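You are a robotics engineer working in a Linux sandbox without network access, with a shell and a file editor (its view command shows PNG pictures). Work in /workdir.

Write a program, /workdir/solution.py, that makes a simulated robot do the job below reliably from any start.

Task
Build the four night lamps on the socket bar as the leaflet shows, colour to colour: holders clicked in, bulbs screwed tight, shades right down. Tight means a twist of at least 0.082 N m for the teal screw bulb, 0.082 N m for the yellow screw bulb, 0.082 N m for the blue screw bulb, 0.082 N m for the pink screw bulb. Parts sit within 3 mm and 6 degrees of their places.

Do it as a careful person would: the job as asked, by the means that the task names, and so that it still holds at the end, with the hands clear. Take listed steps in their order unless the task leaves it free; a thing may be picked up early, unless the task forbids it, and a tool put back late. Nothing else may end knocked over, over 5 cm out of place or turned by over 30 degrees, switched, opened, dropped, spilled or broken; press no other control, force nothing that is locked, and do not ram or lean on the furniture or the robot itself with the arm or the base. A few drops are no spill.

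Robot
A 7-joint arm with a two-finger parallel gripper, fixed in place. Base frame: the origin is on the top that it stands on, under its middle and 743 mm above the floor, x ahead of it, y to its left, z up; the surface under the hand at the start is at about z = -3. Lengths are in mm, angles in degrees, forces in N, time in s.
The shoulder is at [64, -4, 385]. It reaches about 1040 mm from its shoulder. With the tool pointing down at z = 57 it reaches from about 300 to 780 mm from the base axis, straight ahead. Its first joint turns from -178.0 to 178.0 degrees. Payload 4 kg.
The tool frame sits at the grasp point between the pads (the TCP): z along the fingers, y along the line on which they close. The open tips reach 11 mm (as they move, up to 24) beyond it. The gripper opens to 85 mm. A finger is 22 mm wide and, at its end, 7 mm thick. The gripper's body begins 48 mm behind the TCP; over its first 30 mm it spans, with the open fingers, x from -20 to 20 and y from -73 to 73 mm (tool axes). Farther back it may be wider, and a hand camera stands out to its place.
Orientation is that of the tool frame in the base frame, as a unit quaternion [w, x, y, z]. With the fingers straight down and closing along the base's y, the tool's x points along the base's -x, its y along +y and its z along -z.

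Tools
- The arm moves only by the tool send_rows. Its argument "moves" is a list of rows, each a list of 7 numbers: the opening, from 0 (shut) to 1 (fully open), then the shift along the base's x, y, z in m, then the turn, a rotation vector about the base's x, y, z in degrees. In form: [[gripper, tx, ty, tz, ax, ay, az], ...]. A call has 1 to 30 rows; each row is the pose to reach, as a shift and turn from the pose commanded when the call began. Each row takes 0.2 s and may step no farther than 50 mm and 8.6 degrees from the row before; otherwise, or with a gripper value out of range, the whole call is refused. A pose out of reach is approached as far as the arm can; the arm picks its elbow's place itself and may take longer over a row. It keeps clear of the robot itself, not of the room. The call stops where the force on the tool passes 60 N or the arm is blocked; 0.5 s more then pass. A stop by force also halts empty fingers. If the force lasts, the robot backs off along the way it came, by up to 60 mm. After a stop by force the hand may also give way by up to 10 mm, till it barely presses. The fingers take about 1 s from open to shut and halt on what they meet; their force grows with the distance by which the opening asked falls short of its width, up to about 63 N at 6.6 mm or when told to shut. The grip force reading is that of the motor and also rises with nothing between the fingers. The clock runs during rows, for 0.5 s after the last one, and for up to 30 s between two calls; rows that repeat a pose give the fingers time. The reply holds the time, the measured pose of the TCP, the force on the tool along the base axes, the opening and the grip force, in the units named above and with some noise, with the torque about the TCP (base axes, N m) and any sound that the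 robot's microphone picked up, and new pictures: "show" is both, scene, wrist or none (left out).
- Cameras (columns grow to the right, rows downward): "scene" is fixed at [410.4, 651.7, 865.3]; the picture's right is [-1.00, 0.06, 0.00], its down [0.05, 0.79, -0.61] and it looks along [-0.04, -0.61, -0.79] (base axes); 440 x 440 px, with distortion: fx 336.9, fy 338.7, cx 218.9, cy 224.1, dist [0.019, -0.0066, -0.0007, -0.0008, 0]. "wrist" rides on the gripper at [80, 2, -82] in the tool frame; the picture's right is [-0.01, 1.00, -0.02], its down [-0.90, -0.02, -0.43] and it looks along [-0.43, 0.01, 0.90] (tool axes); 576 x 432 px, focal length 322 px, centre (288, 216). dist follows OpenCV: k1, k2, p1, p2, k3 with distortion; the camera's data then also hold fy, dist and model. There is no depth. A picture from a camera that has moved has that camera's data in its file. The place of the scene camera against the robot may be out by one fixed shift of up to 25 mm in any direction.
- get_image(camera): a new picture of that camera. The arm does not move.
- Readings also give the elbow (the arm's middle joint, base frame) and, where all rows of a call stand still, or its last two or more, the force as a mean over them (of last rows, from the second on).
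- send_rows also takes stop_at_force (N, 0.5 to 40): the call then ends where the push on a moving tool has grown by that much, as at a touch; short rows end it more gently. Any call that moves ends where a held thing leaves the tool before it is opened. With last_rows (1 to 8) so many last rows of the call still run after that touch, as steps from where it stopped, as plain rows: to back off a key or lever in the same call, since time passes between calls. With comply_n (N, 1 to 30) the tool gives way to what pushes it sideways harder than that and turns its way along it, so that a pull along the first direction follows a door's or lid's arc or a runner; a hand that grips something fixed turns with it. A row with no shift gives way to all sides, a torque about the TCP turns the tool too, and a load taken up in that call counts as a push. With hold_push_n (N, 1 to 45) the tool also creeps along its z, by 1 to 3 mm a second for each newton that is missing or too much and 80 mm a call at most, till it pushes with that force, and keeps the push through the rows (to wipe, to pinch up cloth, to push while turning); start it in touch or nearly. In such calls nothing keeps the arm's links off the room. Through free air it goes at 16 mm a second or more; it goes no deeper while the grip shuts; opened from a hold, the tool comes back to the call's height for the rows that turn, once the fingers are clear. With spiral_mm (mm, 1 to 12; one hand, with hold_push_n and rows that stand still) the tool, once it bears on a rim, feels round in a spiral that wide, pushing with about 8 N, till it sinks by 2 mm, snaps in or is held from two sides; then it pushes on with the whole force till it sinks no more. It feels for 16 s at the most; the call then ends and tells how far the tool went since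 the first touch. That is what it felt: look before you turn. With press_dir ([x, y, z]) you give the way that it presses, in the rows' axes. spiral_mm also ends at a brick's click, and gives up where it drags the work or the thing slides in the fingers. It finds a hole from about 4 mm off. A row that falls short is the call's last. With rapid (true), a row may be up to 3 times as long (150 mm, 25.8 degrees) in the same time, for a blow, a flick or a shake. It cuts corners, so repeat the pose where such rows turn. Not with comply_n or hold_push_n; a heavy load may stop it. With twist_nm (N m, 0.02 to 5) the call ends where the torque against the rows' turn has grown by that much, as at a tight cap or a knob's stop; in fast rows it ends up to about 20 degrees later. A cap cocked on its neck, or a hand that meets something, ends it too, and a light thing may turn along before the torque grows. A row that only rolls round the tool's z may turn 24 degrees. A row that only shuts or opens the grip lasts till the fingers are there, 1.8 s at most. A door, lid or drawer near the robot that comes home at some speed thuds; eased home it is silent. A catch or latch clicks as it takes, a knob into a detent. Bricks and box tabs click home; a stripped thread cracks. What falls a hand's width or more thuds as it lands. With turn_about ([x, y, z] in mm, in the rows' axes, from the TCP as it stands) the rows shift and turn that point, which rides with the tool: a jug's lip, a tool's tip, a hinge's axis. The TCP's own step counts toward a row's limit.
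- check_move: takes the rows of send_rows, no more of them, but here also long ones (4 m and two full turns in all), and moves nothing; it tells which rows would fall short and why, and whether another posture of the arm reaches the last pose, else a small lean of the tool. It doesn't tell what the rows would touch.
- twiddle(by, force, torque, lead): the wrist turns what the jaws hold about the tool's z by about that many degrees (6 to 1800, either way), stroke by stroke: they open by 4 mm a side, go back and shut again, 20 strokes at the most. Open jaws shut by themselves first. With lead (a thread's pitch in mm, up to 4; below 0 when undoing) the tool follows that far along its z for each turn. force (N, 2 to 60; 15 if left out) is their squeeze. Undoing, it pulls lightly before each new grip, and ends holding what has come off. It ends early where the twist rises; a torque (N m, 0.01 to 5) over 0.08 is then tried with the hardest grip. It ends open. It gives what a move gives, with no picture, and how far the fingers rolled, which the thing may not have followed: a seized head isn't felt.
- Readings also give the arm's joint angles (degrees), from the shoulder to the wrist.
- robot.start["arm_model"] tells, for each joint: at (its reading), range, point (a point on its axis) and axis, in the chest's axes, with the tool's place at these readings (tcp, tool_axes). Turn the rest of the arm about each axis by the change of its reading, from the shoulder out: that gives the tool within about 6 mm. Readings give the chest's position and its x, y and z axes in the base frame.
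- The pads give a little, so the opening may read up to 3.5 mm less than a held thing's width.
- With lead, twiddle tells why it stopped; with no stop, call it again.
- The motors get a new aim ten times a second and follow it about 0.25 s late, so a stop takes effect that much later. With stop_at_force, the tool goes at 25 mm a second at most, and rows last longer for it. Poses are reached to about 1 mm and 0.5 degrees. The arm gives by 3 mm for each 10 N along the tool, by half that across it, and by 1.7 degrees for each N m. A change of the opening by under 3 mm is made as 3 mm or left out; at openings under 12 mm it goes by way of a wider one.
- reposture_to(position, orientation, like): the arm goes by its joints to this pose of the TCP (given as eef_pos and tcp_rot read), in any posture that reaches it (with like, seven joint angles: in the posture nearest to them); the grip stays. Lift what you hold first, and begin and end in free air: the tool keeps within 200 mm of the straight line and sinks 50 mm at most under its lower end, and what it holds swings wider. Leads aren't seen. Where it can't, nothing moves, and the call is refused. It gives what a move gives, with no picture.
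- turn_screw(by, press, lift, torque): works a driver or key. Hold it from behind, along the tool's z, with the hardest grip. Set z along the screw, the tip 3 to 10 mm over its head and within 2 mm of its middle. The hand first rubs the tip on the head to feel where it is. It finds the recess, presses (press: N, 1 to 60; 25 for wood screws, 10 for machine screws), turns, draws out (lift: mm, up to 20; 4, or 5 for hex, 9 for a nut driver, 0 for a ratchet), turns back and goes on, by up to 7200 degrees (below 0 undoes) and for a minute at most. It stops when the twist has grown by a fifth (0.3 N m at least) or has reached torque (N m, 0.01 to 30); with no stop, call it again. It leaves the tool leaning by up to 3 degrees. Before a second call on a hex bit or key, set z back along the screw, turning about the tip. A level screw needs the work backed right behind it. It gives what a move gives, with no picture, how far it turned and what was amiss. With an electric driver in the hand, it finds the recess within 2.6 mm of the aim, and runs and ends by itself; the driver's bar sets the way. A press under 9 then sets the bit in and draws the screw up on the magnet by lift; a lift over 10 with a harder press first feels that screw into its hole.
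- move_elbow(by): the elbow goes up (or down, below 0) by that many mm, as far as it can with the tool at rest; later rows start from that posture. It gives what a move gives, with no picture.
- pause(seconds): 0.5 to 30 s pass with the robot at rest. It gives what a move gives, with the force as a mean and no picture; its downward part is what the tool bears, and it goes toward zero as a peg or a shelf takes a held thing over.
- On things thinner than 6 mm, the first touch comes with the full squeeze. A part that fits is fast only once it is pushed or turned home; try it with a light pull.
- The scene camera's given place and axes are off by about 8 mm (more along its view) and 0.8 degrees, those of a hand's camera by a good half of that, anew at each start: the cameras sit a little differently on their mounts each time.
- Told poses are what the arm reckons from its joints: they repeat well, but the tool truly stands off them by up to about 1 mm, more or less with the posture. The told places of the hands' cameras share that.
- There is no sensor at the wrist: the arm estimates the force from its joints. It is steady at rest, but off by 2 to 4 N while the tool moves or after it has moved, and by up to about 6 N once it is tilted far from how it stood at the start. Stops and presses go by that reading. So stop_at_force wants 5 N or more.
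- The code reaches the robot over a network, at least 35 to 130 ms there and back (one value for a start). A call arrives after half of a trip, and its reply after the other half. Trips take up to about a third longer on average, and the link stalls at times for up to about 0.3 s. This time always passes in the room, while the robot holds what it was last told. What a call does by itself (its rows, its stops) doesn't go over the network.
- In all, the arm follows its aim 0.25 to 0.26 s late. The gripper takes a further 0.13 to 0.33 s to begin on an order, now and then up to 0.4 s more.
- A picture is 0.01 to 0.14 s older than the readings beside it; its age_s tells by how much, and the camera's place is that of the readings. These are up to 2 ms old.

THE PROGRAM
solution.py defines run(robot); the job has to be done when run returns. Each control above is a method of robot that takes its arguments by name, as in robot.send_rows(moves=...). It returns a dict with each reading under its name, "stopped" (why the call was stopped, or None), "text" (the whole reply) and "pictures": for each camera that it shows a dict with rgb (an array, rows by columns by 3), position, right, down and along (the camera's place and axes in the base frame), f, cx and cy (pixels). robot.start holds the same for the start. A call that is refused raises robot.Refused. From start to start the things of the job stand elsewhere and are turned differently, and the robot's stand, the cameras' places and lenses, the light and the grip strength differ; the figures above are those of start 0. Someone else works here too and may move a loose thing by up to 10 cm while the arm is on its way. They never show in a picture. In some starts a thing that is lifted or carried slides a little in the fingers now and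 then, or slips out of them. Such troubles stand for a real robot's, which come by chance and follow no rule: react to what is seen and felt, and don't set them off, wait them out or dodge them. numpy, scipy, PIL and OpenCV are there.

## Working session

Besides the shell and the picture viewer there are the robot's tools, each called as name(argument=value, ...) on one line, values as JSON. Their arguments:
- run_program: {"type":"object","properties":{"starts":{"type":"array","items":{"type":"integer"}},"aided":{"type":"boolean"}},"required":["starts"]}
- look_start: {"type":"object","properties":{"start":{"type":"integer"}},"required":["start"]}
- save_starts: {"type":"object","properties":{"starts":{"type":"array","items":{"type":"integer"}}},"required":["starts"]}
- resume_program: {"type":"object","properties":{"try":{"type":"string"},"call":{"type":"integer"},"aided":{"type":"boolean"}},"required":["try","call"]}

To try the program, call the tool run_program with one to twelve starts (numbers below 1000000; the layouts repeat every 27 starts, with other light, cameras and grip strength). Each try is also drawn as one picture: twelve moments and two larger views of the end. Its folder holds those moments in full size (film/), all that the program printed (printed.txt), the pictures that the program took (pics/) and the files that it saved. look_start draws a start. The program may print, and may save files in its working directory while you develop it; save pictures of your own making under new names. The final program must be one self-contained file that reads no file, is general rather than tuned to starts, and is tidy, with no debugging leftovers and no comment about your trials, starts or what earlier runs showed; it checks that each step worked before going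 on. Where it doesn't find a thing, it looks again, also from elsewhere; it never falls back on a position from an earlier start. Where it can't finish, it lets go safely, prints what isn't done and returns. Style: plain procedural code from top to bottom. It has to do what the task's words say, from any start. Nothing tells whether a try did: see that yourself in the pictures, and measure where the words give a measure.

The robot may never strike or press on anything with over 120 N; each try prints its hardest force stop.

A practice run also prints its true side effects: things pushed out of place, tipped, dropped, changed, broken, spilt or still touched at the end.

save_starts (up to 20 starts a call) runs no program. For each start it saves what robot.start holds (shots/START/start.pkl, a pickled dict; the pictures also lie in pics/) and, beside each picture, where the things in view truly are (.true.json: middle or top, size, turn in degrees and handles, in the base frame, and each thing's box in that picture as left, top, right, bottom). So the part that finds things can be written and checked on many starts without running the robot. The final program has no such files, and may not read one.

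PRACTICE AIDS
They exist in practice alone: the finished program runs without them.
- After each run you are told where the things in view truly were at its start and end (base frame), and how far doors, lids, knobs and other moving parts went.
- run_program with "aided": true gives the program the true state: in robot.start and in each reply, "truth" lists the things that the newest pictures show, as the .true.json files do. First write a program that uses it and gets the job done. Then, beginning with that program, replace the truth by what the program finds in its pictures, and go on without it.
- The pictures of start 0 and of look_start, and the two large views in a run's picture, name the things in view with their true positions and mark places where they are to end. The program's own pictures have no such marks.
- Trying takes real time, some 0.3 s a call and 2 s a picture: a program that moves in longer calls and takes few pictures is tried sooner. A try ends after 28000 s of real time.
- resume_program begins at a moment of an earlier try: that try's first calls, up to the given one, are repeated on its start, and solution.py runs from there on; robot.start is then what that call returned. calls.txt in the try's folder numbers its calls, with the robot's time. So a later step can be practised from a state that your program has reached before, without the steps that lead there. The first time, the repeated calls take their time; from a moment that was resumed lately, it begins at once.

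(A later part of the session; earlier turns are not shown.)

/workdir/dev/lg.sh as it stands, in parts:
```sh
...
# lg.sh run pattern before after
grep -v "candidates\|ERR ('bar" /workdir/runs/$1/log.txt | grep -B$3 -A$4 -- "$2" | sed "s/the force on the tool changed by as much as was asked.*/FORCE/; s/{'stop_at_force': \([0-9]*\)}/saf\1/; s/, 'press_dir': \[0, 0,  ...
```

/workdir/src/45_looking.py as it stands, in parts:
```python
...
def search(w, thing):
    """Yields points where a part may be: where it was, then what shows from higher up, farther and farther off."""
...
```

run_program(starts=[52,56,61,106,71,76,43,58,59,63,66,68], aided=true)

```text
start 52: the program ran to its end; ended at 2033 s after 929 calls; force stops 0; side effects: none; picture: runs/017_start52/film.png
truly, at the start (base frame, mm): socket bar middle [172.0, 271.0, 9.0], turned -86.0 degrees; teal mini shade middle [330.0, -12.0, 35.0], turned 109.0 degrees; yellow mini shade middle [199.0, -31.0, 35.0], turned -83.0 degrees; blue mini shade middle [165.0, -238.0, 28.0], turned -168.0 degrees; pink mini shade middle [335.0, -102.0, 35.0], turned 91.0 degrees; teal plug-in holder middle [110.0, 530.0, 30.0], turned -81.0 degrees; teal screw bulb middle [148.0, 754.0, 6.0], turned -98.0 degrees; yellow plug-in holder middle [293.0, 568.0, 13.0], turned 25.0 degrees; yellow screw bulb middle [32.0, 607.0, 31.0], turned -113.0 degrees; blue plug-in holder middle [46.0, 519.0, 30.0], turned -81.0 degrees; blue screw bulb middle [286.0, 665.0, 5.0], turned -47.0 degrees; pink plug-in holder middle [175.0, 540.0, 30.0], turned -81.0 degrees; pink screw bulb middle [65.0, 684.0, 6.0], turned -114.0 degrees
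truly, at the end (base frame, mm): socket bar middle [150.0, 269.0, 9.0], turned -97.0 degrees; teal mini shade middle [169.0, 419.0, 75.0], turned 173.0 degrees; yellow mini shade middle [156.0, 319.0, 75.0], turned -97.0 degrees; blue mini shade middle [165.0, -238.0, 28.0], turned -168.0 degrees; pink mini shade middle [335.0, -102.0, 35.0], turned 91.0 degrees; teal screw bulb middle [169.0, 419.0, 75.0], turned -2.0 degrees; blue plug-in holder middle [144.0, 219.0, 36.0], turned -97.0 degrees; blue screw bulb middle [144.0, 219.0, 75.0], turned 27.0 degrees; pink plug-in holder middle [132.0, 119.0, 36.0], turned -97.0 degrees; night lamp leaflet middle [428.0, 307.0, 129.0], turned -79.0 degrees
teal bulb: no free way for the arm
blue shade: there is no way to grip it
blue shade: there is no way to grip it
blue shade: there is no way to grip it
blue shade: there is no way to grip it
blue shade: there is no way to grip it
blue shade: there is no way to grip it
blue shade: there is no way to grip it
pink shade: there is no way to grip it
pink shade: there is no way to grip it
pink shade: there is no way to grip it
pink shade: there is no way to grip it
pink shade: there is no way to grip it
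pink shade: there is no way to grip it
pink shade: there is no way to grip it
blue shade: there is no way to grip it
blue shade: there is no way to grip it
blue shade: there is no way to grip it
blue shade: there is no way to grip it
blue shade: there is no way to grip it
blue shade: there is no way to grip it
blue shade: there is no way to grip it
pink shade: there is no way to grip it
pink shade: there is no way to grip it
pink shade: there is no way to grip it
pink shade: there is no way to grip it
pink shade: there is no way to grip it
pink shade: there is no way to grip it
pink shade: there is no way to grip it
Not done: blue shade, pink shade

start 56: the program ran to its end; ended at 1195 s after 629 calls; force stops 0; side effects: none; picture: runs/017_start56/film.png
truly, at the start (base frame, mm): socket bar middle [310.0, 20.0, 12.0], turned -123.0 degrees; teal mini shade middle [7.0, -374.0, 28.0], turned 170.0 degrees; yellow mini shade middle [139.0, -217.0, 37.0], turned -128.0 degrees; blue mini shade middle [252.0, -313.0, 37.0], turned -46.0 degrees; pink mini shade middle [93.0, -305.0, 37.0], turned -54.0 degrees; teal plug-in holder middle [475.0, 238.0, 33.0], turned -125.0 degrees; teal screw bulb middle [574.0, 272.0, 33.0], turned -138.0 degrees; yellow plug-in holder middle [712.0, 64.0, 17.0], turned 121.0 degrees; yellow screw bulb middle [472.0, 343.0, 33.0], turned -18.0 degrees; blue plug-in holder middle [424.0, 274.0, 33.0], turned -125.0 degrees; blue screw bulb middle [649.0, 296.0, 9.0], turned 122.0 degrees; pink plug-in holder middle [526.0, 203.0, 33.0], turned -125.0 degrees; pink screw bulb middle [584.0, 364.0, 9.0], turned -115.0 degrees; bulb board middle [524.0, 255.0, 10.0], turned -125.0 degrees
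truly, at the end (base frame, mm): socket bar middle [311.0, 20.0, 12.0], turned -123.0 degrees; teal mini shade middle [390.0, 141.0, 75.0], turned -124.0 degrees; yellow mini shade middle [338.0, 60.0, 75.0], turned -123.0 degrees; blue mini shade middle [284.0, -20.0, 75.0], turned -33.0 degrees; pink mini shade middle [232.0, -101.0, 75.0], turned -34.0 degrees; blue screw bulb middle [285.0, -20.0, 76.0], turned 169.0 degrees; pink screw bulb middle [232.0, -101.0, 76.0], turned 26.0 degrees; night lamp leaflet middle [520.0, -149.0, 121.0], turned -133.0 degrees; shade board middle [158.0, -291.0, 1.0], turned -124.0 degrees
truly, parts that move: brown mailer left inner wall turns from 90 (shut) to 0 (open) degrees: 0 at the start, 0 to 0 on the way, 0 at the end; brown mailer left wall top turns from 90 (shut) to 0 (open) degrees: 0 at the start, 0 to 0 on the way, 0 at the end
All four lamps are built.

start 61: the program ran to its end; ended at 1333 s after 665 calls; force stops 0; side effects: none; picture: runs/017_start61/film.png
truly, at the start (base frame, mm): socket bar middle [241.0, 232.0, 7.0], turned -90.0 degrees; teal mini shade middle [311.0, -141.0, 33.0], turned 166.0 degrees; yellow mini shade middle [197.0, -54.0, 33.0], turned -94.0 degrees; blue mini shade middle [244.0, -293.0, 23.0], turned 172.0 degrees; pink mini shade middle [325.0, -40.0, 33.0], turned -95.0 degrees; teal plug-in holder middle [246.0, 502.0, 28.0], turned -91.0 degrees; yellow plug-in holder middle [432.0, 523.0, 11.0], turned 63.0 degrees; yellow screw bulb middle [184.0, 588.0, 28.0], turned 150.0 degrees; blue plug-in holder middle [183.0, 503.0, 28.0], turned -91.0 degrees; pink plug-in holder middle [309.0, 501.0, 28.0], turned -91.0 degrees; night lamp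 leaflet middle [500.0, 223.0, 114.0], turned -83.0 degrees; bulb board middle [278.0, 544.0, 5.0], turned -91.0 degrees
truly, at the end (base frame, mm): socket bar middle [239.0, 231.0, 7.0], turned -91.0 degrees; teal mini shade middle [242.0, 377.0, 71.0], turned 179.0 degrees; yellow mini shade middle [239.0, 279.0, 71.0], turned -91.0 degrees; blue mini shade middle [239.0, 184.0, 71.0], turned 180.0 degrees; pink mini shade middle [237.0, 86.0, 71.0], turned -91.0 degrees; teal screw bulb middle [241.0, 377.0, 71.0], turned -108.0 degrees; yellow screw bulb middle [240.0, 280.0, 71.0], turned 125.0 degrees; blue screw bulb middle [238.0, 183.0, 71.0], turned 163.0 degrees; pink screw bulb middle [237.0, 86.0, 71.0], turned 35.0 degrees; night lamp leaflet middle [500.0, 223.0, 114.0], turned -83.0 degrees; bulb board middle [278.0, 544.0, 5.0], turned -91.0 degrees
truly, parts that move: brown mailer left inner wall turns from 90 (shut) to 0 (open) degrees: 0 at the start, 0 to 0 on the way, 0 at the end; brown mailer left wall top turns from 90 (shut) to 0 (open) degrees: 0 at the start, 0 to 0 on the way, 0 at the end; brown mailer left outer wall turns from 90 (shut) to 0 (open) degrees: -0 at the start, -0 to -0 on the way, -0 at the end
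yellow shade: it has moved
All four lamps are built.

start 106: the program ran to its end; ended at 1493 s after 714 calls; force stops 0; side effects: none; picture: runs/017_start106/film.png
truly, at the start (base frame, mm): socket bar middle [172.0, 271.0, 9.0], turned -86.0 degrees; teal mini shade middle [330.0, -12.0, 35.0], turned 109.0 degrees; blue mini shade middle [165.0, -239.0, 26.0], turned -171.0 degrees; teal plug-in holder middle [110.0, 530.0, 30.0], turned -81.0 degrees; teal screw bulb middle [146.0, 751.0, 6.0], turned -102.0 degrees; yellow plug-in holder middle [316.0, 565.0, 13.0], turned -11.0 degrees; yellow screw bulb middle [32.0, 607.0, 31.0], turned -113.0 degrees; blue plug-in holder middle [46.0, 519.0, 30.0], turned -81.0 degrees; blue screw bulb middle [285.0, 667.0, 5.0], turned -43.0 degrees; pink plug-in holder middle [175.0, 540.0, 30.0], turned -81.0 degrees; pink screw bulb middle [65.0, 684.0, 6.0], turned -114.0 degrees; bulb board middle [135.0, 578.0, 6.0], turned -81.0 degrees
truly, at the end (base frame, mm): socket bar middle [172.0, 271.0, 9.0], turned -86.0 degrees; teal mini shade middle [161.0, 423.0, 75.0], turned 94.0 degrees; yellow mini shade middle [169.0, 322.0, 75.0], turned -86.0 degrees; blue mini shade middle [176.0, 221.0, 75.0], turned -176.0 degrees; pink mini shade middle [183.0, 120.0, 75.0], turned 95.0 degrees; teal screw bulb middle [161.0, 423.0, 75.0], turned -135.0 degrees; yellow screw bulb middle [168.0, 321.0, 76.0], turned -168.0 degrees; blue screw bulb middle [176.0, 221.0, 76.0], turned 72.0 degrees; pink screw bulb middle [183.0, 119.0, 76.0], turned -14.0 degrees; night lamp leaflet middle [428.0, 307.0, 129.0], turned -79.0 degrees
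truly, parts that move: brown mailer left inner wall turns from 90 (shut) to 0 (open) degrees: 0 at the start, 0 to 0 on the way, 0 at the end; brown mailer left wall top turns from 90 (shut) to 0 (open) degrees: 0 at the start, 0 to 0 on the way, 0 at the end
All four lamps are built.

start 71: the program ran to its end; ended at 1330 s after 675 calls; force stops 0; side effects: none; picture: runs/017_start71/film.png
truly, at the start (base frame, mm): socket bar middle [327.0, 81.0, 8.0], turned -125.0 degrees; teal mini shade middle [201.0, -373.0, 33.0], turned -90.0 degrees; yellow mini shade middle [141.0, -186.0, 33.0], turned -121.0 degrees; blue mini shade middle [87.0, -292.0, 33.0], turned -47.0 degrees; pink mini shade middle [305.0, -144.0, 24.0], turned -32.0 degrees; teal plug-in holder middle [443.0, 299.0, 28.0], turned -122.0 degrees; teal screw bulb middle [614.0, 391.0, 5.0], turned -80.0 degrees; yellow plug-in holder middle [619.0, 199.0, 12.0], turned 53.0 degrees; yellow screw bulb middle [434.0, 401.0, 29.0], turned 140.0 degrees; blue plug-in holder middle [391.0, 331.0, 28.0], turned -122.0 degrees; blue screw bulb middle [658.0, 361.0, 5.0], turned 140.0 degrees; pink plug-in holder middle [495.0, 268.0, 28.0], turned -122.0 degrees; pink screw bulb middle [525.0, 436.0, 5.0], turned 123.0 degrees; night lamp leaflet middle [533.0, -72.0, 131.0], turned -122.0 degrees; bulb board middle [490.0, 319.0, 5.0], turned -122.0 degrees
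truly, at the end (base frame, mm): socket bar middle [327.0, 81.0, 8.0], turned -125.0 degrees; teal mini shade middle [408.0, 196.0, 70.0], turned -35.0 degrees; yellow mini shade middle [354.0, 119.0, 70.0], turned -125.0 degrees; blue mini shade middle [300.0, 42.0, 70.0], turned -35.0 degrees; pink mini shade middle [246.0, -34.0, 70.0], turned -125.0 degrees; teal screw bulb middle [409.0, 196.0, 70.0], turned 6.0 degrees; yellow screw bulb middle [354.0, 119.0, 70.0], turned -97.0 degrees; blue screw bulb middle [300.0, 42.0, 70.0], turned -174.0 degrees; pink screw bulb middle [245.0, -35.0, 70.0], turned 116.0 degrees; night lamp leaflet middle [533.0, -72.0, 131.0], turned -122.0 degrees; bulb board middle [490.0, 319.0, 5.0], turned -122.0 degrees
blue shade: the arm did not get there (stopped in row 7: the held thing left the tool)
All four lamps are built.

start 76: the program ran to its end; ended at 1263 s after 622 calls; force stops 0; side effects: none; picture: runs/017_start76/film.png
truly, at the start (base frame, mm): socket bar middle [246.0, 164.0, 9.0], turned -87.0 degrees; teal mini shade middle [504.0, -291.0, 27.0], turned 109.0 degrees; yellow mini shade middle [271.0, -130.0, 35.0], turned -99.0 degrees; blue mini shade middle [144.0, -248.0, 27.0], turned -29.0 degrees; pink mini shade middle [364.0, -142.0, 35.0], turned 92.0 degrees; teal plug-in holder middle [217.0, 435.0, 31.0], turned -84.0 degrees; teal screw bulb middle [240.0, 675.0, 6.0], turned -84.0 degrees; yellow plug-in holder middle [430.0, 458.0, 14.0], turned 166.0 degrees; yellow screw bulb middle [141.0, 518.0, 32.0], turned -170.0 degrees; blue plug-in holder middle [150.0, 428.0, 31.0], turned -84.0 degrees; blue screw bulb middle [448.0, 553.0, 6.0], turned 17.0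 degrees; pink plug-in holder middle [284.0, 442.0, 31.0], turned -84.0 degrees; pink screw bulb middle [202.0, 609.0, 6.0], turned 100.0 degrees; night lamp leaflet middle [523.0, 180.0, 118.0], turned -91.0 degrees
truly, at the end (base frame, mm): socket bar middle [247.0, 164.0, 9.0], turned -87.0 degrees; teal mini shade middle [240.0, 320.0, 77.0], turned 93.0 degrees; yellow mini shade middle [244.0, 217.0, 77.0], turned -88.0 degrees; blue mini shade middle [249.0, 112.0, 77.0], turned 2.0 degrees; pink mini shade middle [254.0, 9.0, 77.0], turned 92.0 degrees; teal screw bulb middle [239.0, 320.0, 78.0], turned -32.0 degrees; yellow screw bulb middle [244.0, 216.0, 78.0], turned 89.0 degrees; blue screw bulb middle [249.0, 113.0, 78.0], turned -79.0 degrees; pink screw bulb middle [254.0, 9.0, 78.0], turned -55.0 degrees; night lamp leaflet middle [523.0, 180.0, 118.0], turned -91.0 degrees
All four lamps are built.

start 43: the program ran to its end; ended at 1218 s after 625 calls; force stops 0; side effects: none; picture: runs/017_start43/film.png
truly, at the start (base frame, mm): socket bar middle [372.0, 31.0, 10.0], turned -131.0 degrees; teal mini shade middle [227.0, -470.0, 26.0], turned -73.0 degrees; yellow mini shade middle [188.0, -192.0, 35.0], turned -139.0 degrees; blue mini shade middle [112.0, -248.0, 35.0], turned 149.0 degrees; pink mini shade middle [252.0, -312.0, 35.0], turned -154.0 degrees; teal plug-in holder middle [534.0, 248.0, 31.0], turned -129.0 degrees; teal screw bulb middle [649.0, 328.0, 8.0], turned 29.0 degrees; yellow plug-in holder middle [631.0, 169.0, 31.0], turned 51.0 degrees; yellow screw bulb middle [538.0, 354.0, 31.0], turned 68.0 degrees; blue plug-in holder middle [485.0, 288.0, 31.0], turned -129.0 degrees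; blue screw bulb middle [712.0, 301.0, 7.0], turned 141.0 degrees; pink plug-in holder middle [582.0, 209.0, 31.0], turned -129.0 degrees; pink screw bulb middle [632.0, 410.0, 7.0], turned 94.0 degrees; bulb board middle [585.0, 262.0, 7.0], turned -129.0 degrees; night lamp leaflet middle [562.0, -123.0, 124.0], turned -131.0 degrees
truly, at the end (base frame, mm): socket bar middle [372.0, 31.0, 10.0], turned -132.0 degrees; teal mini shade middle [469.0, 140.0, 74.0], turned -41.0 degrees; yellow mini shade middle [404.0, 68.0, 74.0], turned -131.0 degrees; blue mini shade middle [340.0, -5.0, 74.0], turned 139.0 degrees; pink mini shade middle [276.0, -78.0, 74.0], turned -132.0 degrees; teal screw bulb middle [469.0, 141.0, 74.0], turned -85.0 degrees; yellow screw bulb middle [405.0, 68.0, 74.0], turned 84.0 degrees; blue screw bulb middle [340.0, -5.0, 74.0], turned 78.0 degrees; pink screw bulb middle [276.0, -78.0, 74.0], turned 47.0 degrees; night lamp leaflet middle [562.0, -123.0, 124.0], turned -131.0 degrees
All four lamps are built.

start 58: the program ran to its end; ended at 1285 s after 662 calls; force stops 0; side effects: none; picture: runs/017_start58/film.png
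truly, at the start (base frame, mm): socket bar middle [355.0, 151.0, 16.0], turned -121.0 degrees; teal mini shade middle [270.0, -251.0, 42.0], turned 83.0 degrees; yellow mini shade middle [192.0, -90.0, 42.0], turned -125.0 degrees; blue mini shade middle [85.0, -265.0, 35.0], turned -175.0 degrees; pink mini shade middle [296.0, -142.0, 42.0], turned 52.0 degrees; teal plug-in holder middle [489.0, 379.0, 38.0], turned -121.0 degrees; teal screw bulb middle [592.0, 464.0, 22.0], turned -132.0 degrees; yellow plug-in holder middle [603.0, 311.0, 38.0], turned -116.0 degrees; yellow screw bulb middle [479.0, 491.0, 39.0], turned 21.0 degrees; blue plug-in holder middle [364.0, 447.0, 21.0], turned -5.0 degrees; blue screw bulb middle [652.0, 450.0, 14.0], turned 20.0 degrees; pink plug-in holder middle [546.0, 345.0, 38.0], turned -121.0 degrees; pink screw bulb middle [536.0, 457.0, 39.0], turned 61.0 degrees; bulb board middle [541.0, 401.0, 13.0], turned -121.0 degrees; night lamp leaflet middle [571.0, 11.0, 124.0], turned -121.0 degrees
truly, at the end (base frame, mm): socket bar middle [358.0, 150.0, 16.0], turned -120.0 degrees; teal mini shade middle [436.0, 282.0, 84.0], turned 150.0 degrees; yellow mini shade middle [384.0, 194.0, 84.0], turned -120.0 degrees; blue mini shade middle [332.0, 105.0, 84.0], turned -120.0 degrees; pink mini shade middle [279.0, 17.0, 84.0], turned 59.0 degrees; teal screw bulb middle [436.0, 283.0, 84.0], turned -156.0 degrees; yellow screw bulb middle [384.0, 194.0, 84.0], turned 94.0 degrees; blue screw bulb middle [332.0, 105.0, 84.0], turned 96.0 degrees; pink screw bulb middle [280.0, 17.0, 84.0], turned 133.0 degrees; night lamp leaflet middle [571.0, 11.0, 124.0], turned -121.0 degrees; bulb board middle [541.0, 401.0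, 13.0], turned -121.0 degrees
truly, parts that move: brown mailer left inner wall turns from 90 (shut) to 0 (open) degrees: 0 at the start, 0 to 0 on the way, 0 at the end
teal shade: the arm did not get there (stopped in row 5: the held thing left the tool)
yellow shade: it has moved
All four lamps are built.

start 59: the program ran to its end; ended at 1512 s after 770 calls; force stops 0; side effects: none; picture: runs/017_start59/film.png
truly, at the start (base frame, mm): socket bar middle [345.0, 72.0, 15.0], turned -121.0 degrees; teal mini shade middle [217.0, -391.0, 36.0], turned 120.0 degrees; yellow mini shade middle [161.0, -159.0, 40.0], turned -125.0 degrees; blue mini shade middle [38.0, -362.0, 31.0], turned -94.0 degrees; pink mini shade middle [324.0, -186.0, 38.0], turned -25.0 degrees; teal plug-in holder middle [472.0, 299.0, 36.0], turned -121.0 degrees; teal screw bulb middle [613.0, 402.0, 12.0], turned 66.0 degrees; yellow plug-in holder middle [669.0, 200.0, 20.0], turned 21.0 degrees; yellow screw bulb middle [463.0, 404.0, 36.0], turned -74.0 degrees; blue plug-in holder middle [419.0, 332.0, 36.0], turned -121.0 degrees; blue screw bulb middle [677.0, 273.0, 12.0], turned 7.0 degrees; pink plug-in holder middle [526.0, 267.0, 36.0], turned -121.0 degrees; pink screw bulb middle [551.0, 427.0, 12.0], turned -94.0 degrees; night lamp leaflet middle [564.0, -70.0, 130.0], turned -121.0 degrees; bulb board middle [521.0, 319.0, 13.0], turned -121.0 degrees
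truly, at the end (base frame, mm): socket bar middle [345.0, 73.0, 15.0], turned -121.0 degrees; teal mini shade middle [419.0, 198.0, 79.0], turned 149.0 degrees; yellow mini shade middle [371.0, 115.0, 79.0], turned -121.0 degrees; blue mini shade middle [321.0, 31.0, 79.0], turned -31.0 degrees; pink mini shade middle [271.0, -52.0, 79.0], turned -120.0 degrees; teal screw bulb middle [420.0, 198.0, 79.0], turned 135.0 degrees; yellow screw bulb middle [370.0, 115.0, 79.0], turned -9.0 degrees; blue screw bulb middle [321.0, 31.0, 79.0], turned 116.0 degrees; pink screw bulb middle [271.0, -53.0, 79.0], turned -115.0 degrees; night lamp leaflet middle [564.0, -70.0, 130.0], turned -121.0 degrees
truly, parts that move: brown mailer left inner wall turns from 90 (shut) to 0 (open) degrees: 0 at the start, 0 to 0 on the way, 0 at the end
blue bulb: it did not come up
blue bulb: there is no way to grip it
blue bulb: there is no way to grip it
blue bulb: there is no way to grip it
blue bulb: there is no way to grip it
blue bulb: there is no way to grip it
pink bulb: it did not come up
blue bulb: it did not come up
All four lamps are built.

start 63: the program ran to its end; ended at 1377 s after 659 calls; force stops 0; side effects: none; picture: runs/017_start63/film.png
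truly, at the start (base frame, mm): socket bar middle [345.0, 204.0, 12.0], turned -92.0 degrees; teal mini shade middle [347.0, -240.0, 37.0], turned 57.0 degrees; yellow mini shade middle [245.0, -80.0, 37.0], turned -102.0 degrees; blue mini shade middle [154.0, -279.0, 28.0], turned 113.0 degrees; pink mini shade middle [397.0, -77.0, 37.0], turned -14.0 degrees; teal plug-in holder middle [356.0, 461.0, 32.0], turned -98.0 degrees; teal screw bulb middle [417.0, 603.0, 9.0], turned -175.0 degrees; yellow plug-in holder middle [476.0, 444.0, 32.0], turned 82.0 degrees; yellow screw bulb middle [308.0, 551.0, 33.0], turned 9.0 degrees; blue plug-in holder middle [201.0, 503.0, 17.0], turned 95.0 degrees; blue screw bulb middle [475.0, 559.0, 18.0], turned -85.0 degrees; pink plug-in holder middle [416.0, 453.0, 32.0], turned -98.0 degrees; pink screw bulb middle [364.0, 641.0, 9.0], turned -163.0 degrees; night lamp leaflet middle [596.0, 173.0, 138.0], turned -100.0 degrees
truly, at the end (base frame, mm): socket bar middle [344.0, 204.0, 12.0], turned -92.0 degrees; teal mini shade middle [349.0, 343.0, 74.0], turned 88.0 degrees; yellow mini shade middle [346.0, 251.0, 74.0], turned -92.0 degrees; blue mini shade middle [342.0, 157.0, 74.0], turned 178.0 degrees; pink mini shade middle [339.0, 64.0, 74.0], turned -2.0 degrees; teal screw bulb middle [350.0, 344.0, 74.0], turned 31.0 degrees; yellow screw bulb middle [346.0, 250.0, 74.0], turned 112.0 degrees; blue screw bulb middle [342.0, 157.0, 74.0], turned -59.0 degrees; pink screw bulb middle [339.0, 64.0, 74.0], turned 32.0 degrees; night lamp leaflet middle [596.0, 173.0, 138.0], turned -100.0 degrees
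All four lamps are built.

start 66: the program ran to its end; ended at 1387 s after 713 calls; force stops 0; side effects: none; picture: runs/017_start66/film.png
truly, at the start (base frame, mm): socket bar middle [295.0, 133.0, 12.0], turned -100.0 degrees; teal mini shade middle [309.0, -161.0, 35.0], turned 141.0 degrees; yellow mini shade middle [197.0, -158.0, 35.0], turned -106.0 degrees; blue mini shade middle [8.0, -304.0, 27.0], turned 151.0 degrees; pink mini shade middle [294.0, -313.0, 35.0], turned -149.0 degrees; yellow plug-in holder middle [461.0, 288.0, 16.0], turned 65.0 degrees; yellow screw bulb middle [294.0, 464.0, 31.0], turned 50.0 degrees; blue plug-in holder middle [278.0, 388.0, 31.0], turned -102.0 degrees; blue screw bulb middle [498.0, 472.0, 10.0], turned 9.0 degrees; pink screw bulb middle [376.0, 505.0, 9.0], turned 142.0 degrees; night lamp leaflet middle [553.0, 65.0, 128.0], turned -101.0 degrees
truly, at the end (base frame, mm): socket bar middle [294.0, 133.0, 12.0], turned -100.0 degrees; teal mini shade middle [317.0, 265.0, 70.0], turned 170.0 degrees; yellow mini shade middle [302.0, 177.0, 70.0], turned -100.0 degrees; blue mini shade middle [287.0, 90.0, 70.0], turned 170.0 degrees; pink mini shade middle [272.0, 2.0, 70.0], turned -100.0 degrees; teal screw bulb middle [317.0, 264.0, 71.0], turned -148.0 degrees; yellow screw bulb middle [302.0, 176.0, 71.0], turned -41.0 degrees; blue screw bulb middle [287.0, 89.0, 70.0], turned 42.0 degrees; pink screw bulb middle [272.0, 2.0, 70.0], turned 13.0 degrees; night lamp leaflet middle [553.0, 65.0, 128.0], turned -101.0 degrees
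pink shade: it has moved
All four lamps are built.

start 68: the program ran to its end; ended at 2313 s after 1181 calls; force stops 0; side effects: none; picture: runs/017_start68/film.png
truly, at the start (base frame, mm): socket bar middle [231.0, 185.0, 6.0], turned -90.0 degrees; teal mini shade middle [298.0, -335.0, 22.0], turned -33.0 degrees; yellow mini shade middle [182.0, -103.0, 30.0], turned -100.0 degrees; pink mini shade middle [307.0, -125.0, 30.0], turned 31.0 degrees; teal plug-in holder middle [212.0, 454.0, 26.0], turned -92.0 degrees; teal screw bulb middle [307.0, 564.0, 12.0], turned -67.0 degrees; yellow plug-in holder middle [398.0, 411.0, 10.0], turned -83.0 degrees; yellow screw bulb middle [156.0, 536.0, 26.0], turned -110.0 degrees; blue plug-in holder middle [153.0, 456.0, 26.0], turned -92.0 degrees; blue screw bulb middle [384.0, 568.0, 4.0], turned 123.0 degrees; pink plug-in holder middle [271.0, 452.0, 26.0], turned -92.0 degrees; pink screw bulb middle [227.0, 607.0, 4.0], turned 24.0 degrees; night lamp leaflet middle [453.0, 165.0, 115.0], turned -91.0 degrees
truly, at the end (base frame, mm): socket bar middle [276.0, 383.0, 6.0], turned -39.0 degrees; teal mini shade middle [169.0, 468.0, 66.0], turned -39.0 degrees; yellow mini shade middle [240.0, 411.0, 66.0], turned -39.0 degrees; blue mini shade middle [311.0, 355.0, 66.0], turned -39.0 degrees; pink mini shade middle [382.0, 298.0, 66.0], turned -129.0 degrees; teal screw bulb middle [169.0, 469.0, 66.0], turned -14.0 degrees; yellow screw bulb middle [241.0, 411.0, 66.0], turned -157.0 degrees; blue plug-in holder middle [311.0, 355.0, 31.0], turned -39.0 degrees; blue screw bulb middle [311.0, 355.0, 66.0], turned -14.0 degrees; pink plug-in holder middle [382.0,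 297.0, 31.0], turned -39.0 degrees; pink screw bulb middle [382.0, 297.0, 66.0], turned 57.0 degrees; night lamp leaflet middle [510.0, 151.0, 115.0], turned -101.0 degrees; bulb board middle [290.0, 541.0, 4.0], turned -119.0 degrees
truly, parts that move: brown mailer left inner wall turns from 90 (shut) to 0 (open) degrees: 0 at the start, 0 to 0 on the way, 0 at the end
blue bulb: the fingers lost it while turning
pink bulb: there is no way to grip it
pink bulb: there is no way to grip it
pink bulb: there is no way to grip it
pink bulb: there is no way to grip it
pink bulb: there is no way to grip it
pink bulb: there is no way to grip it
pink bulb: there is no way to grip it
yellow bulb: the fingers lost it while turning
yellow bulb: the fingers lost it while turning
yellow bulb: the fingers lost it while turning
yellow bulb: the fingers lost it while turning
pink bulb: no free way for the arm
pink bulb: the arm did not get there (stopped in row 30: the held thing left the tool)
blue shade: it has moved
All four lamps are built.
```

```bash
cd /workdir; grep -n "=====\|SETBACK\|] bar\|stroke" runs/017_start68/log.txt | sed 's/  */ /g' | awk '/bulb/{f=1} f' | head -70 | cut -c1-120; echo; grep -n "=====\|SETBACK\|] bar\|stroke" runs/017_start52/log.txt | sed 's/  */ /g' | awk '/bulb/{f=1} f' | grep -v "stroke" | head -50 | cut -c1-120
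```

```text
319: # [380|551|42|p52] ===== teal bulb 7
354: # [432|617|52|p56] ===== teal bulb 6
387: # [496|712|76|p61] bar 0.84 [-0.28 0.98 0.34] 0.13
394: # [503|719|76|p61] ===== teal bulb 5
398: # [510|724|77|p63] bar 0.85 [ 0.13 -1.29 0.02] -0.05
408: # [525|741|77|p63] stroke 140 twist -0.010 3.2
414: # [538|754|77|p63] stroke 280 twist 0.010 3.2
420: # [550|768|77|p63] stroke 420 twist -0.010 3.2
426: # [562|782|77|p63] stroke 560 twist 0.040 3.2
432: # [575|797|77|p63] stroke 700 twist 0.040 3.2
438: # [588|811|77|p63] stroke 840 twist -0.000 3.2
444: # [600|827|77|p63] stroke 980 twist 0.481 5.2
450: # [614|847|77|p63] stroke 1120 twist 0.508 5.2
453: # [617|849|77|p63] ===== teal bulb 4
457: # [623|854|77|p65] bar 0.33 [-2.55 0.1 -0.29] -3.29
461: # [623|854|77|p65] ===== blue bulb 7
488: # [652|880|79|p70] bar 0.06 [ 1.7 10.88 0.35] 0.17
491: # [655|883|79|p71] bar 0.04 [-1.59 -2.64 0.41] 1.12
505: # [682|919|80|p82] bar 0.62 [-35.5 6.17 0.63] -15.06
513: # [695|932|80|p82] ===== blue bulb 6
519: # [705|940|80|p84] bar 0.83 [-0.07 -0.56 -0.53] 0.02
529: # [719|954|80|p84] stroke 85 twist -0.007 3.2
535: # [729|965|80|p84] stroke 170 twist 0.080 3.2
541: # [738|976|80|p84] stroke 255 twist -0.012 3.2
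547: # [748|989|80|p84] stroke 340 twist -0.010 3.2
553: # [758|1000|80|p84] stroke 425 twist -0.022 3.2
559: # [767|1012|80|p84] stroke 510 twist 0.030 3.2
565: # [777|1025|81|p84] stroke 595 twist 0.017 3.2
571: # [787|1037|81|p84] stroke 680 twist 0.004 3.2
577: # [796|1048|81|p84] stroke 765 twist 0.071 3.2
583: # [806|1061|81|p84] stroke 850 twist 0.032 3.2
589: # [817|1075|81|p84] stroke 935 twist 0.554 5.2
593: # [825|1087|81|p84] SETBACK the fingers lost it while turning
594: # [825|1087|81|p84] ===== blue bulb 5
602: # [839|1099|81|p86] bar 0.18 [3.05 6.43 0.27] -2.01
607: # [841|1102|81|p87] bar 0.15 [4.23 6.05 0.29] -2.52
620: # [864|1122|82|p98] bar 0.69 [33.56 -8.63 0.54] -16.51
624: # [872|1128|82|p100] bar 0.75 [ 0.16 0.02 -0.58] -0.04
634: # [884|1142|82|p100] stroke 110 twist 0.256 3.2
640: # [895|1155|82|p100] stroke 220 twist 0.146 3.2
646: # [906|1173|82|p100] stroke 330 twist 0.177 3.2
652: # [917|1194|82|p100] stroke 440 twist 0.370 5.2
658: # [929|1215|82|p100] stroke 550 twist 0.632 5.2
661: # [932|1217|82|p100] ===== blue bulb 4
665: # [938|1224|82|p102] bar 0.72 [ 5.59 -3.2 0.1 ] -7.53
669: # [938|1224|82|p102] ===== pink bulb 7
690: # [950|1248|90|p105] SETBACK there is no way to grip it
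691: # [950|1248|90|p105] ===== pink bulb 6
714: # [974|1274|97|p108] SETBACK there is no way to grip it
715: # [974|1274|97|p108] ===== pink bulb 5
738: # [996|1301|105|p111] SETBACK there is no way to grip it
739: # [996|1301|105|p111] ===== pink bulb 4
762: # [1020|1328|112|p114] SETBACK there is no way to grip it
763: # [1020|1328|112|p114] ===== pink bulb 3
786: # [1043|1354|119|p117] SETBACK there is no way to grip it
787: # [1043|1354|119|p117] ===== pink bulb 2
810: # [1066|1379|126|p120] SETBACK there is no way to grip it
811: # [1066|1379|126|p120] ===== pink bulb 1
834: # [1089|1405|134|p123] SETBACK there is no way to grip it
835: # [1089|1405|134|p123] ===== pink bulb 0
850: # [1112|1421|135|p126] ===== yellow bulb 7
875: # [1136|1445|136|p131] bar 0.83 [-0.1 -0.07 0.17] 0.0
882: # [1142|1452|136|p131] ===== yellow bulb 6
886: # [1149|1457|136|p133] bar 0.79 [-0.24 0.3 -0.49] 0.14
896: # [1164|1476|136|p133] stroke 140 twist 0.000 3.2
902: # [1177|1493|136|p133] stroke 280 twist -0.010 3.2
908: # [1190|1510|136|p133] stroke 420 twist -0.030 3.2
914: # [1202|1528|136|p133] stroke 560 twist -0.020 3.2
920: # [1214|1544|137|p133] stroke 700 twist -0.000 3.2
926: # [1227|1560|137|p133] stroke 840 twist -0.010 3.2

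313: # [375|516|43|p52] ===== teal bulb 7
346: # [427|588|54|p56] ===== teal bulb 6
374: # [462|627|58|p61] bar 0.85 [0.42 0.08 0.09] -0.07
381: # [469|635|58|p61] ===== teal bulb 5
385: # [476|642|58|p63] bar 0.8 [-0.67 -0.61 -0.2 ] 0.07
436: # [576|742|59|p63] ===== teal bulb 4
453: # [594|757|62|p64] SETBACK no free way for the arm
454: # [594|757|62|p64] ===== teal bulb 3
459: # [600|763|62|p66] bar 0.77 [0.05 0.09 0.27] -0.02
463: # [600|763|62|p66] ===== blue bulb 7
495: # [648|814|70|p70] ===== blue bulb 6
524: # [685|849|73|p75] bar 0.73 [-0.78 -0.21 -0.12] -0.03
531: # [692|857|73|p75] ===== blue bulb 5
535: # [699|863|73|p77] bar 0.75 [ 0.84 0.75 -0.14] 0.03
608: # [815|988|73|p77] ===== blue bulb 4
612: # [822|994|74|p79] bar 0.73 [ 0.38 -0.2 0. ] -0.14
616: # [822|994|74|p79] ===== pink bulb 7
648: # [872|1043|82|p83] ===== pink bulb 6
678: # [910|1077|83|p88] bar 0.74 [-0.78 -0.01 0.15] 0.06
685: # [918|1086|83|p88] ===== pink bulb 5
689: # [926|1092|84|p90] bar 0.6 [ 1.5 0.24 -0.11] 0.03
762: # [1042|1232|84|p90] ===== pink bulb 4
766: # [1049|1239|84|p92] bar 0.66 [ 0.34 0.38 -0.2 ] -0.09
770: # [1049|1239|84|p92] ===== yellow bulb 7
796: # [1082|1269|85|p97] bar 0.82 [-0.61 -1.06 0.2 ] 0.21
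803: # [1090|1278|85|p97] ===== yellow bulb 6
807: # [1097|1284|86|p99] bar 0.75 [-0.44 0.72 -0.04] 0.01
862: # [1207|1415|86|p99] ===== yellow bulb 5
871: # [1228|1446|87|p101] bar 0.22 [-5.18 -0.13 -0.03] -2.07
896: # [1278|1525|88|p101] ===== yellow bulb 4
900: # [1285|1535|88|p103] bar 0.25 [-2.48 -0.34 -0.11] -2.58
904: # [1285|1535|88|p103] ===== teal shade 7
926: # [1310|1580|90|p108] bar 0.05 [ 2.59 -1.79 0.1 ] -1.34
929: # [1313|1584|90|p109] bar 0.06 [-0.67 -0.2 0.1 ] -1.31
942: # [1342|1641|91|p120] bar 0.62 [-11.25 -0.3 -0.12] -13.19
954: # [1381|1718|91|p121] bar 0.58 [-4.9 -4.06 0.23] 1.4
963: # [1393|1737|91|p121] ===== teal shade 6
967: # [1399|1748|91|p123] bar 0.72 [ 0.14 0.53 -0.31] 0.03
971: # [1399|1748|91|p123] ===== yellow shade 7
993: # [1436|1814|92|p128] bar 0.8 [0.18 0.25 0.17] -0.03
1001: # [1446|1835|93|p128] ===== yellow shade 6
1005: # [1452|1846|93|p130] bar 0.68 [-0.07 0.43 0.04] 0.04
1009: # [1452|1846|93|p130] ===== blue shade 7
1025: # [1464|1874|96|p133] SETBACK there is no way to grip it
1026: # [1464|1874|96|p133] ===== blue shade 6
1044: # [1482|1914|99|p136] SETBACK there is no way to grip it
1045: # [1482|1914|99|p136] ===== blue shade 5
1063: # [1502|1960|102|p139] SETBACK there is no way to grip it
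1064: # [1502|1960|102|p139] ===== blue shade 4
1082: # [1521|2005|105|p142] SETBACK there is no way to grip it
```

```bash
cd /workdir && grep -v "^   t[0-9]\|^==" /tmp/wild.txt | cut -c1-150 | head -50; grep -c "^==" /tmp/wild.txt; pgrep -f ksim | wc -l
```

```text
     14 yellow shade: there is no way to grip it
Not done: yellow shade
   FAILED yellow shade [ 225. -209.   31.] [-0.  0. -1.] bar [304.  39.  -1.] rack [605.  23.  31.]
blue holder: no free way for the arm
      8 yellow shade: there is no way to grip it
     14 blue shade: there is no way to grip it
Not done: blue shade
   FAILED blue shade [ 142. -297.   32.] [-0. -0. -1.] bar [493.  48.  -1.] rack [804.  18.  33.]
     14 teal shade: there is no way to grip it
Not done: teal shade
   FAILED teal shade [ 228. -306.   31.] [-0. -0. -1.] bar [385.  91.  -1.] rack [686.  76.  31.]
     14 yellow shade: there is no way to grip it
Not done: yellow shade
   FAILED yellow shade [223. -95.  27.] [-0.04  1.    0.  ] bar [236. -33.   0.] rack [523. -43.  30.]
     14 blue shade: there is no way to grip it
Not done: blue shade
   FAILED blue shade [ 365. -280.   24.] [-0. -0. -1.] bar [511. 163.  -1.] rack [809. 158.  32.]
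      7 yellow shade: there is no way to grip it
      7 blue holder: there is no way to grip it
pink bulb: no free way for the arm
yellow shade: there is no way to grip it
yellow shade: no free way for the arm
     14 yellow shade: there is no way to grip it
Not done: yellow shade
   FAILED yellow shade [217. -64.  26.] [-0.99 -0.16  0.  ] bar [338.  20.   0.] rack [648. -21.  34.]
blue shade: no free way for the arm
     14 yellow shade: there is no way to grip it
Not done: yellow shade
   FAILED yellow shade [285. 150.  25.] [ 0. -0. -1.] bar [129. 103.  -1.] rack [447.  80.  33.]
     14 pink holder: there is no way to grip it
Not done: pink holder pink bulb pink shade
   FAILED pink holder [251. 333.  11.] [ 0.96 -0.08 -0.26] bar [-55.  83. -15.] rack [261.  75.  19.]
60
0
```

```bash
cd /workdir && sed -n '400,460p' runs/017_start68/log.txt | sed "s/the force on the tool changed by as much as was asked.*/FORCE/; s/  */ /g" | cut -c1-150 | grep -v " n19 \| n1 .*g3[0-9]\.[0-9] "; cat > dev/strokes.py <<'EOF'
import re,glob,sys
for f in sorted(glob.glob('/workdir/runs/%s/log.txt'%sys.argv[1])):
    L=open(f).read().split('\n'); out=[]; cur=[]
    for i,l in enumerate(L):
        m=re.search(r'stroke (\d+) twist (\S+) ?(\S*)',l)
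        if m:
            g=re.search(r' g([\d.]+) ([\d.]+) ([\d.]+)',L[i-3])
            if int(m[1])>560: cur.append('%.2f%s'%(float(m[2]),'' if m[3] in('3.2','') else '(%s)'%m[3][0]))
            if m[3] in('3.2',''): G='d%.1f F%s'%(float(g[2])-float(g[1]),g[3])
        m=re.search(r'\] bar ([\d.]+) \[(.*)\] (\S+)',l)
        if m and cur: out.append('%s: %s ->%s'%(G,' '.join(cur),m[3])); cur=[]
    print(f.split('/')[-2][:3]+f.split('/')[-2][9:].rjust(4),' | '.join(out).replace('0.','.')[:330])
EOF
python3 dev/strokes.py '01[57]*'
```

```text
 # [510|724|77|p63] seated ('bulb', 0) 0.66 [-2.17 0.02 6.96]
 ERR ('bulb', 0) at [230. 322. 83.] err [0. 0.1 1.1] tilt 0.3/1 
 . t514 n17 [230.0, 320.0, 136.2] e [-0. 0.1 -0.3] J [49, 35, -17, 121, 23, 25, 45] F [-0.6, -1.6, -0.1] T 0.18 g40.6 40.5 0.0 
 . t517 n11 {'stop_at_force': 12} [229.9, 320.1, 91.5] e [-0.1 0.2 -0. ] J [53, 41, -12, 122, 27, 17, 42] F [0.5, -2.6, -0.1] T 0.15 g40.6 40.5 0.6 
 . t518 n1 [230.0, 320.3, 91.6] e [-0. 0.4 0.1] J [53, 41, -12, 122, 27, 17, 42] F [0.7, -2.1, 0.0] T 0.14 g21.4 24.5 15.6 
 . t523 n22 [229.8, 320.2, 90.5] e [-0.2 0.3 0.6] J [73, 41, 15, 123, -34, 18, -37] F [-1.5, -0.3, 0.2] T 0.1 g21.4 24.5 16.0 
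 # [525|741|77|p63] stroke 140 twist -0.010 3.2
 . t530 n1 [229.7, 320.2, 91.7] e [-0.3 0.3 0.2] J [53, 41, -12, 122, 26, 18, 43] F [-3.8, -1.3, -1.1] T 0.17 g21.4 23.5 15.7 
 . t536 n22 [230.0, 319.8, 90.9] e [-0. -0.1 1. ] J [72, 41, 15, 123, -33, 18, -37] F [-2.0, -0.2, -0.7] T 0.23 g21.4 23.5 16.5 
 # [538|754|77|p63] stroke 280 twist 0.010 3.2
 . t543 n1 [230.3, 319.8, 91.7] e [ 0.3 -0.1 0.2] J [53, 41, -12, 122, 27, 18, 42] F [-2.4, -1.8, -0.3] T 0.19 g21.4 24.5 16.2 
 . t548 n22 [230.1, 319.9, 90.7] e [ 0.1 -0. 0.8] J [73, 41, 15, 123, -34, 19, -37] F [0.1, -1.9, -2.3] T 0.1 g21.4 24.5 15.6 
 # [550|768|77|p63] stroke 420 twist -0.010 3.2
 . t556 n1 [229.9, 319.7, 92.0] e [-0.1 -0.2 0.5] J [53, 41, -11, 122, 26, 18, 43] F [1.4, -0.6, -0.8] T 0.03 g21.4 24.5 19.5 
 . t561 n22 [230.1, 320.1, 90.8] e [0.1 0.2 0.9] J [73, 41, 16, 123, -33, 19, -38] F [-1.0, -0.5, 4.5] T 0.25 g21.4 24.5 19.4 
 # [562|782|77|p63] stroke 560 twist 0.040 3.2
 . t568 n1 [230.4, 320.1, 91.7] e [0.4 0.2 0.2] J [53, 41, -12, 122, 27, 18, 42] F [0.2, -1.9, -0.8] T 0.06 g21.4 23.5 14.9 
 . t573 n22 [230.3, 319.6, 90.7] e [ 0.3 -0.3 0.8] J [73, 41, 16, 123, -35, 19, -36] F [-0.6, 0.7, 3.1] T 0.14 g21.4 23.5 15.2 
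 # [575|797|77|p63] stroke 700 twist 0.040 3.2
 . t580 n1 [230.1, 319.9, 91.6] e [ 0.1 -0. 0.1] J [54, 41, -10, 122, 25, 17, 44] F [-1.9, 0.1, -1.5] T -0.18 g21.4 24.5 21.1 
 . t586 n22 [230.3, 320.0, 90.5] e [0.3 0.1 0.6] J [72, 41, 14, 123, -32, 19, -38] F [1.8, 0.8, 0.1] T 0.07 g21.4 24.5 21.3 
 # [588|811|77|p63] stroke 840 twist -0.000 3.2
 . t594 n1 [229.7, 320.1, 91.7] e [-0.3 0.2 0.2] J [54, 41, -11, 122, 25, 17, 44] F [-0.9, -1.3, -2.1] T 0.23 g19.4 24.5 44.3 
 . t599 n22 [230.1, 321.1, 90.8] e [0.1 1.2 0.9] J [72, 41, 14, 123, -32, 19, -38] F [-0.7, 0.1, 3.9] T 0.56 g19.4 24.1 40.7 
 # [600|827|77|p63] stroke 980 twist 0.481 5.2
 . t607 n1 [230.8, 321.0, 92.7] e [0.8 1.1 1.2] J [53, 41, -11, 122, 25, 17, 44] F [0.0, 1.0, 1.9] T 0.12 g19.4 24.5 45.9 
 . t612 n22 [229.5, 320.5, 91.4] e [-0.5 0.6 1.5] J [72, 41, 15, 123, -33, 18, -38] F [1.2, 1.5, 2.6] T 0.54 g19.4 24.1 41.7 
 # [614|847|77|p63] stroke 1120 twist 0.508 5.2
 . t617 n5 [230.3, 319.5, 135.6] e [ 0.2 -0.3 0.5] J [78, 35, 23, 123, -30, 27, -40] F [0.4, 2.2, -0.4] T -0.09 g36.6 36.4 0.1 
 # [617|849|77|p63] ===== teal bulb 4
 . t618 n6 [238.8, 325.2, 166.1] e [0.4 0.2 0.1] J [53, 42, 13, 104, -31, 61, -20] F [1.3, 1.5, -0.1] T 0.18 g36.6 36.4 0.1 
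 . t620 n1 [238.7, 325.2, 166.2] e [0.2 0.2 0.2] J [53, 42, 13, 104, -31, 61, -20] F [1.4, 1.3, -0.1] T 0.17 g85.0 85.3 0.1 
 . t623 n11 [198.1, 336.2, 159.5] e [-0.6 0.7 0. ] J [86, 47, 12, 95, 5, 65, -16] F [1.7, 0.9, -2.6] T -0.18 g85.0 85.3 0.1 
 # [623|854|77|p65] bar 0.33 [-2.55 0.1 -0.29] -3.29
 ERR ('bar', 5) at [230. 184. 23.] err [35.8 -6. 1.4] tilt 0.0/0 yawerr 14.7
 # [623|854|77|p65] seated ('bulb', 0) 0.73 [ 0.48 -0.57 0.52]
 ERR ('bulb', 0) at [235. 319. 77.] err [-0.3 -0.5 1.4] tilt 0.0/0 
015  45 d2.9 F18.4: -.10 .06 .30(5) .25(5) ->-.01 | d2.5 F18.5: .03 .06 .28 .13 .15(5) .29(7) .13(7) .39(9) .46(9) ->-.08 | d2.9 F17.3: -.23 .02 .23 .12 .41(5) .37(5) ->.06 | d2.9 F16.5: -.20 .05 .09 .21(5) .24(7) .18(7) .14(9) .24(9) ->-.05
015  46 d3.2 F17.6: .39 .58 ->-.0 | d3.2 F22.2: .47 .57 ->-.08 | d2.8 F16.2: .69 .71 ->-.04 | d2.4 F16.0: .66 .66 ->-.06
015  52 
015  56 
015  57 d2.5 F15.7: .19(5) .30(7) .23(7) ->-.04 | d3.1 F16.3: .27(5) .31(5) ->-.12 | d2.8 F16.3: .29(5) .30(5) ->.08 | d2.5 F16.2: .22(5) .22(5) ->-.02
015  60 d3.2 F21.2: .57(5) .50(5) ->-.05 | d2.8 F19.1: .21 .17(5) .27(7) .29(7) ->-.01 | d2.8 F18.1: .10 .25(5) .30(5) ->-.0 | d2.5 F16.2: .13 .31(5) .15(5) .23(7) .20(7) .29(9) .23(9) ->-.13
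015  61 
015  62 d3.0 F15.9: .47(5) .50(5) ->-.04 | d3.0 F18.4: .36 .35 ->-.03 | d3.0 F16.5: .31 .51 ->-.03 | d2.7 F15.5: .18 .40(5) .36(5) ->-.11
015  64 d2.9 F2.0: -.07 .46(5) .27(5) ->-.01 | d2.4 F15.5: -.18 .34(5) .35(5) ->-.09 | d2.4 F15.5: .05 .20 .26(5) .24(5) ->-.01 | d2.9 F17.4: -.04 .62(5) .42(5) ->-.13
015  65 d2.7 F2.6: .63 .71 ->-.06 | d3.1 F25.7: .66 .69 ->-.06 | d2.7 F26.0: .63 .70 ->-.03 | d2.7 F19.4: .58 .59 ->-.14
015  67 d2.7 F19.5: .01 .48 .51 ->-.26 | d2.4 F19.5: -.03 .43 .30 ->-.0 | d2.7 F17.5: .22 .52 .79 ->-.03 | d2.7 F17.9: -.08 .47 .41 ->-.11
015  70 d2.8 F16.8: .19 .51(5) .38(5) ->-.04 | d3.2 F2.6: .11 .60(5) .75(5) ->-.01 | d2.8 F21.5: -.06 .22 .26 ->.03 | d3.2 F21.3: .10 .63(5) .66(5) ->-.02
017 106 d2.6 F12.7: -.02 .55(5) .42(5) ->-.01 | d3.0 F12.3: .03 .04 .04 .62(5) .69(5) ->.0 | d2.6 F13.3: -.01 -.02 .03 .33 .11 .49(5) .58(5) ->.03 | d2.6 F13.9: .12 .22 .10 .64(5) .28(5) ->-.01
017  43 d3.2 F17.0: .10 .24(5) .19(5) .33(7) .30(7) ->-.03 | d3.2 F17.3: .07 .27(5) .24(5) ->-.05 | d3.2 F17.1: -.06 .17 .17(5) .19(7) .34(9) .23(9) ->-.14 | d2.8 F21.0: .08 .31(5) .25(5) ->-.01
017  52 d2.9 F15.9: .10 .36 .40 ->-.02 | d2.9 F17.0: .07 .17 .10 .52 .40 ->-.14 | d2.9 F15.6: .07 -.01 .02 .27 .26 ->-.09 | d2.6 F12.0: -.03 .10 .37(5) .68(5) ->-2.07
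017  56 d2.4 F18.6: .20 .26(5) .34(5) ->.0 | d2.4 F17.2: .30 .19 .32(5) .38(5) ->-.06 | d2.7 F15.4: .34 .35 ->-.01 | d3.0 F18.1: .24 .21 .33(5) .35(5) ->-.0
017  58 d3.3 F18.6: .35 .33 ->-.03 | d2.9 F17.6: .32 .35 ->.04 | d2.5 F18.5: .25 .20 .29(5) .25(5) ->-.06 | d3.3 F17.7: .27 .27 ->-.0
017  59 d3.0 F17.6: .40 .28 ->-.02 | d3.0 F18.0: .37 .28 ->.01 | d2.5 F16.9: .15 .24(5) .17(5) .13(7) .43(9) .34(9) ->-.08 | d3.0 F18.7: .32 .30 ->-.06
017  61 d3.3 F21.0: .01 .54(5) .44(5) ->-.01 | d2.9 F2.7: .04 .30 .28 ->.02 | d2.9 F23.5: .09 .26 .31 .31 ->.04 | d2.5 F2.2: -.01 .19 .41(5) .47(5) ->-.04
017  63 d2.4 F18.0: .29(5) .42(5) ->.02 | d2.8 F18.3: .10 .12(5) .17(7) .31(9) .22(9) ->-.01 | d3.2 F18.8: .27 .08 .23(5) .35(5) ->-.02 | d2.4 F16.7: .17 .33(5) .27(5) ->.02
017  66 d3.2 F16.9: -.06 .17 .24(5) .25(5) ->-.01 | d3.2 F17.8: .02 .35 .20 .22(5) .20(5) .22(7) .18(7) .32(9) .40(9) ->-.07 | d2.9 F16.3: -.12 .24 .33 ->-.09 | d2.9 F16.4: .01 .22 .16 .35(5) .27(5) ->-.07
017  68 d3.1 F21.3: .04 -.00 .48(5) .51(5) ->-3.29 | d2.7 F19.9: .02 .00 .07 .03 .55(5) ->-2.01 | d3.1 F21.0: -.00 -.01 .29(5) ->.22 | d2.7 F19.1: .00 -.03 .02 .03 .25 .07 .01(5) .20(7) .13(9) .12(9) ->.42
017  71 d2.9 F14.6: .24(5) .24(5) ->-.02 | d2.9 F15.2: .10 .26(5) .20(5) .29(7) .36(7) ->-.04 | d3.3 F17.7: .18 .44(5) .29(5) ->.05 | d2.5 F14.2: .03 .20(5) .21(7) .23(9) .20(9) ->-.1
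017  76 d3.2 F18.1: -.01 .11 .43(5) .37(5) ->-.01 | d2.3 F15.8: -.17 .40 .30 ->.0 | d3.2 F17.2: .07 -.01 .15 .48(5) .44(5) ->-.05 | d2.7 F15.3: .01 .25 .24 ->.08
```

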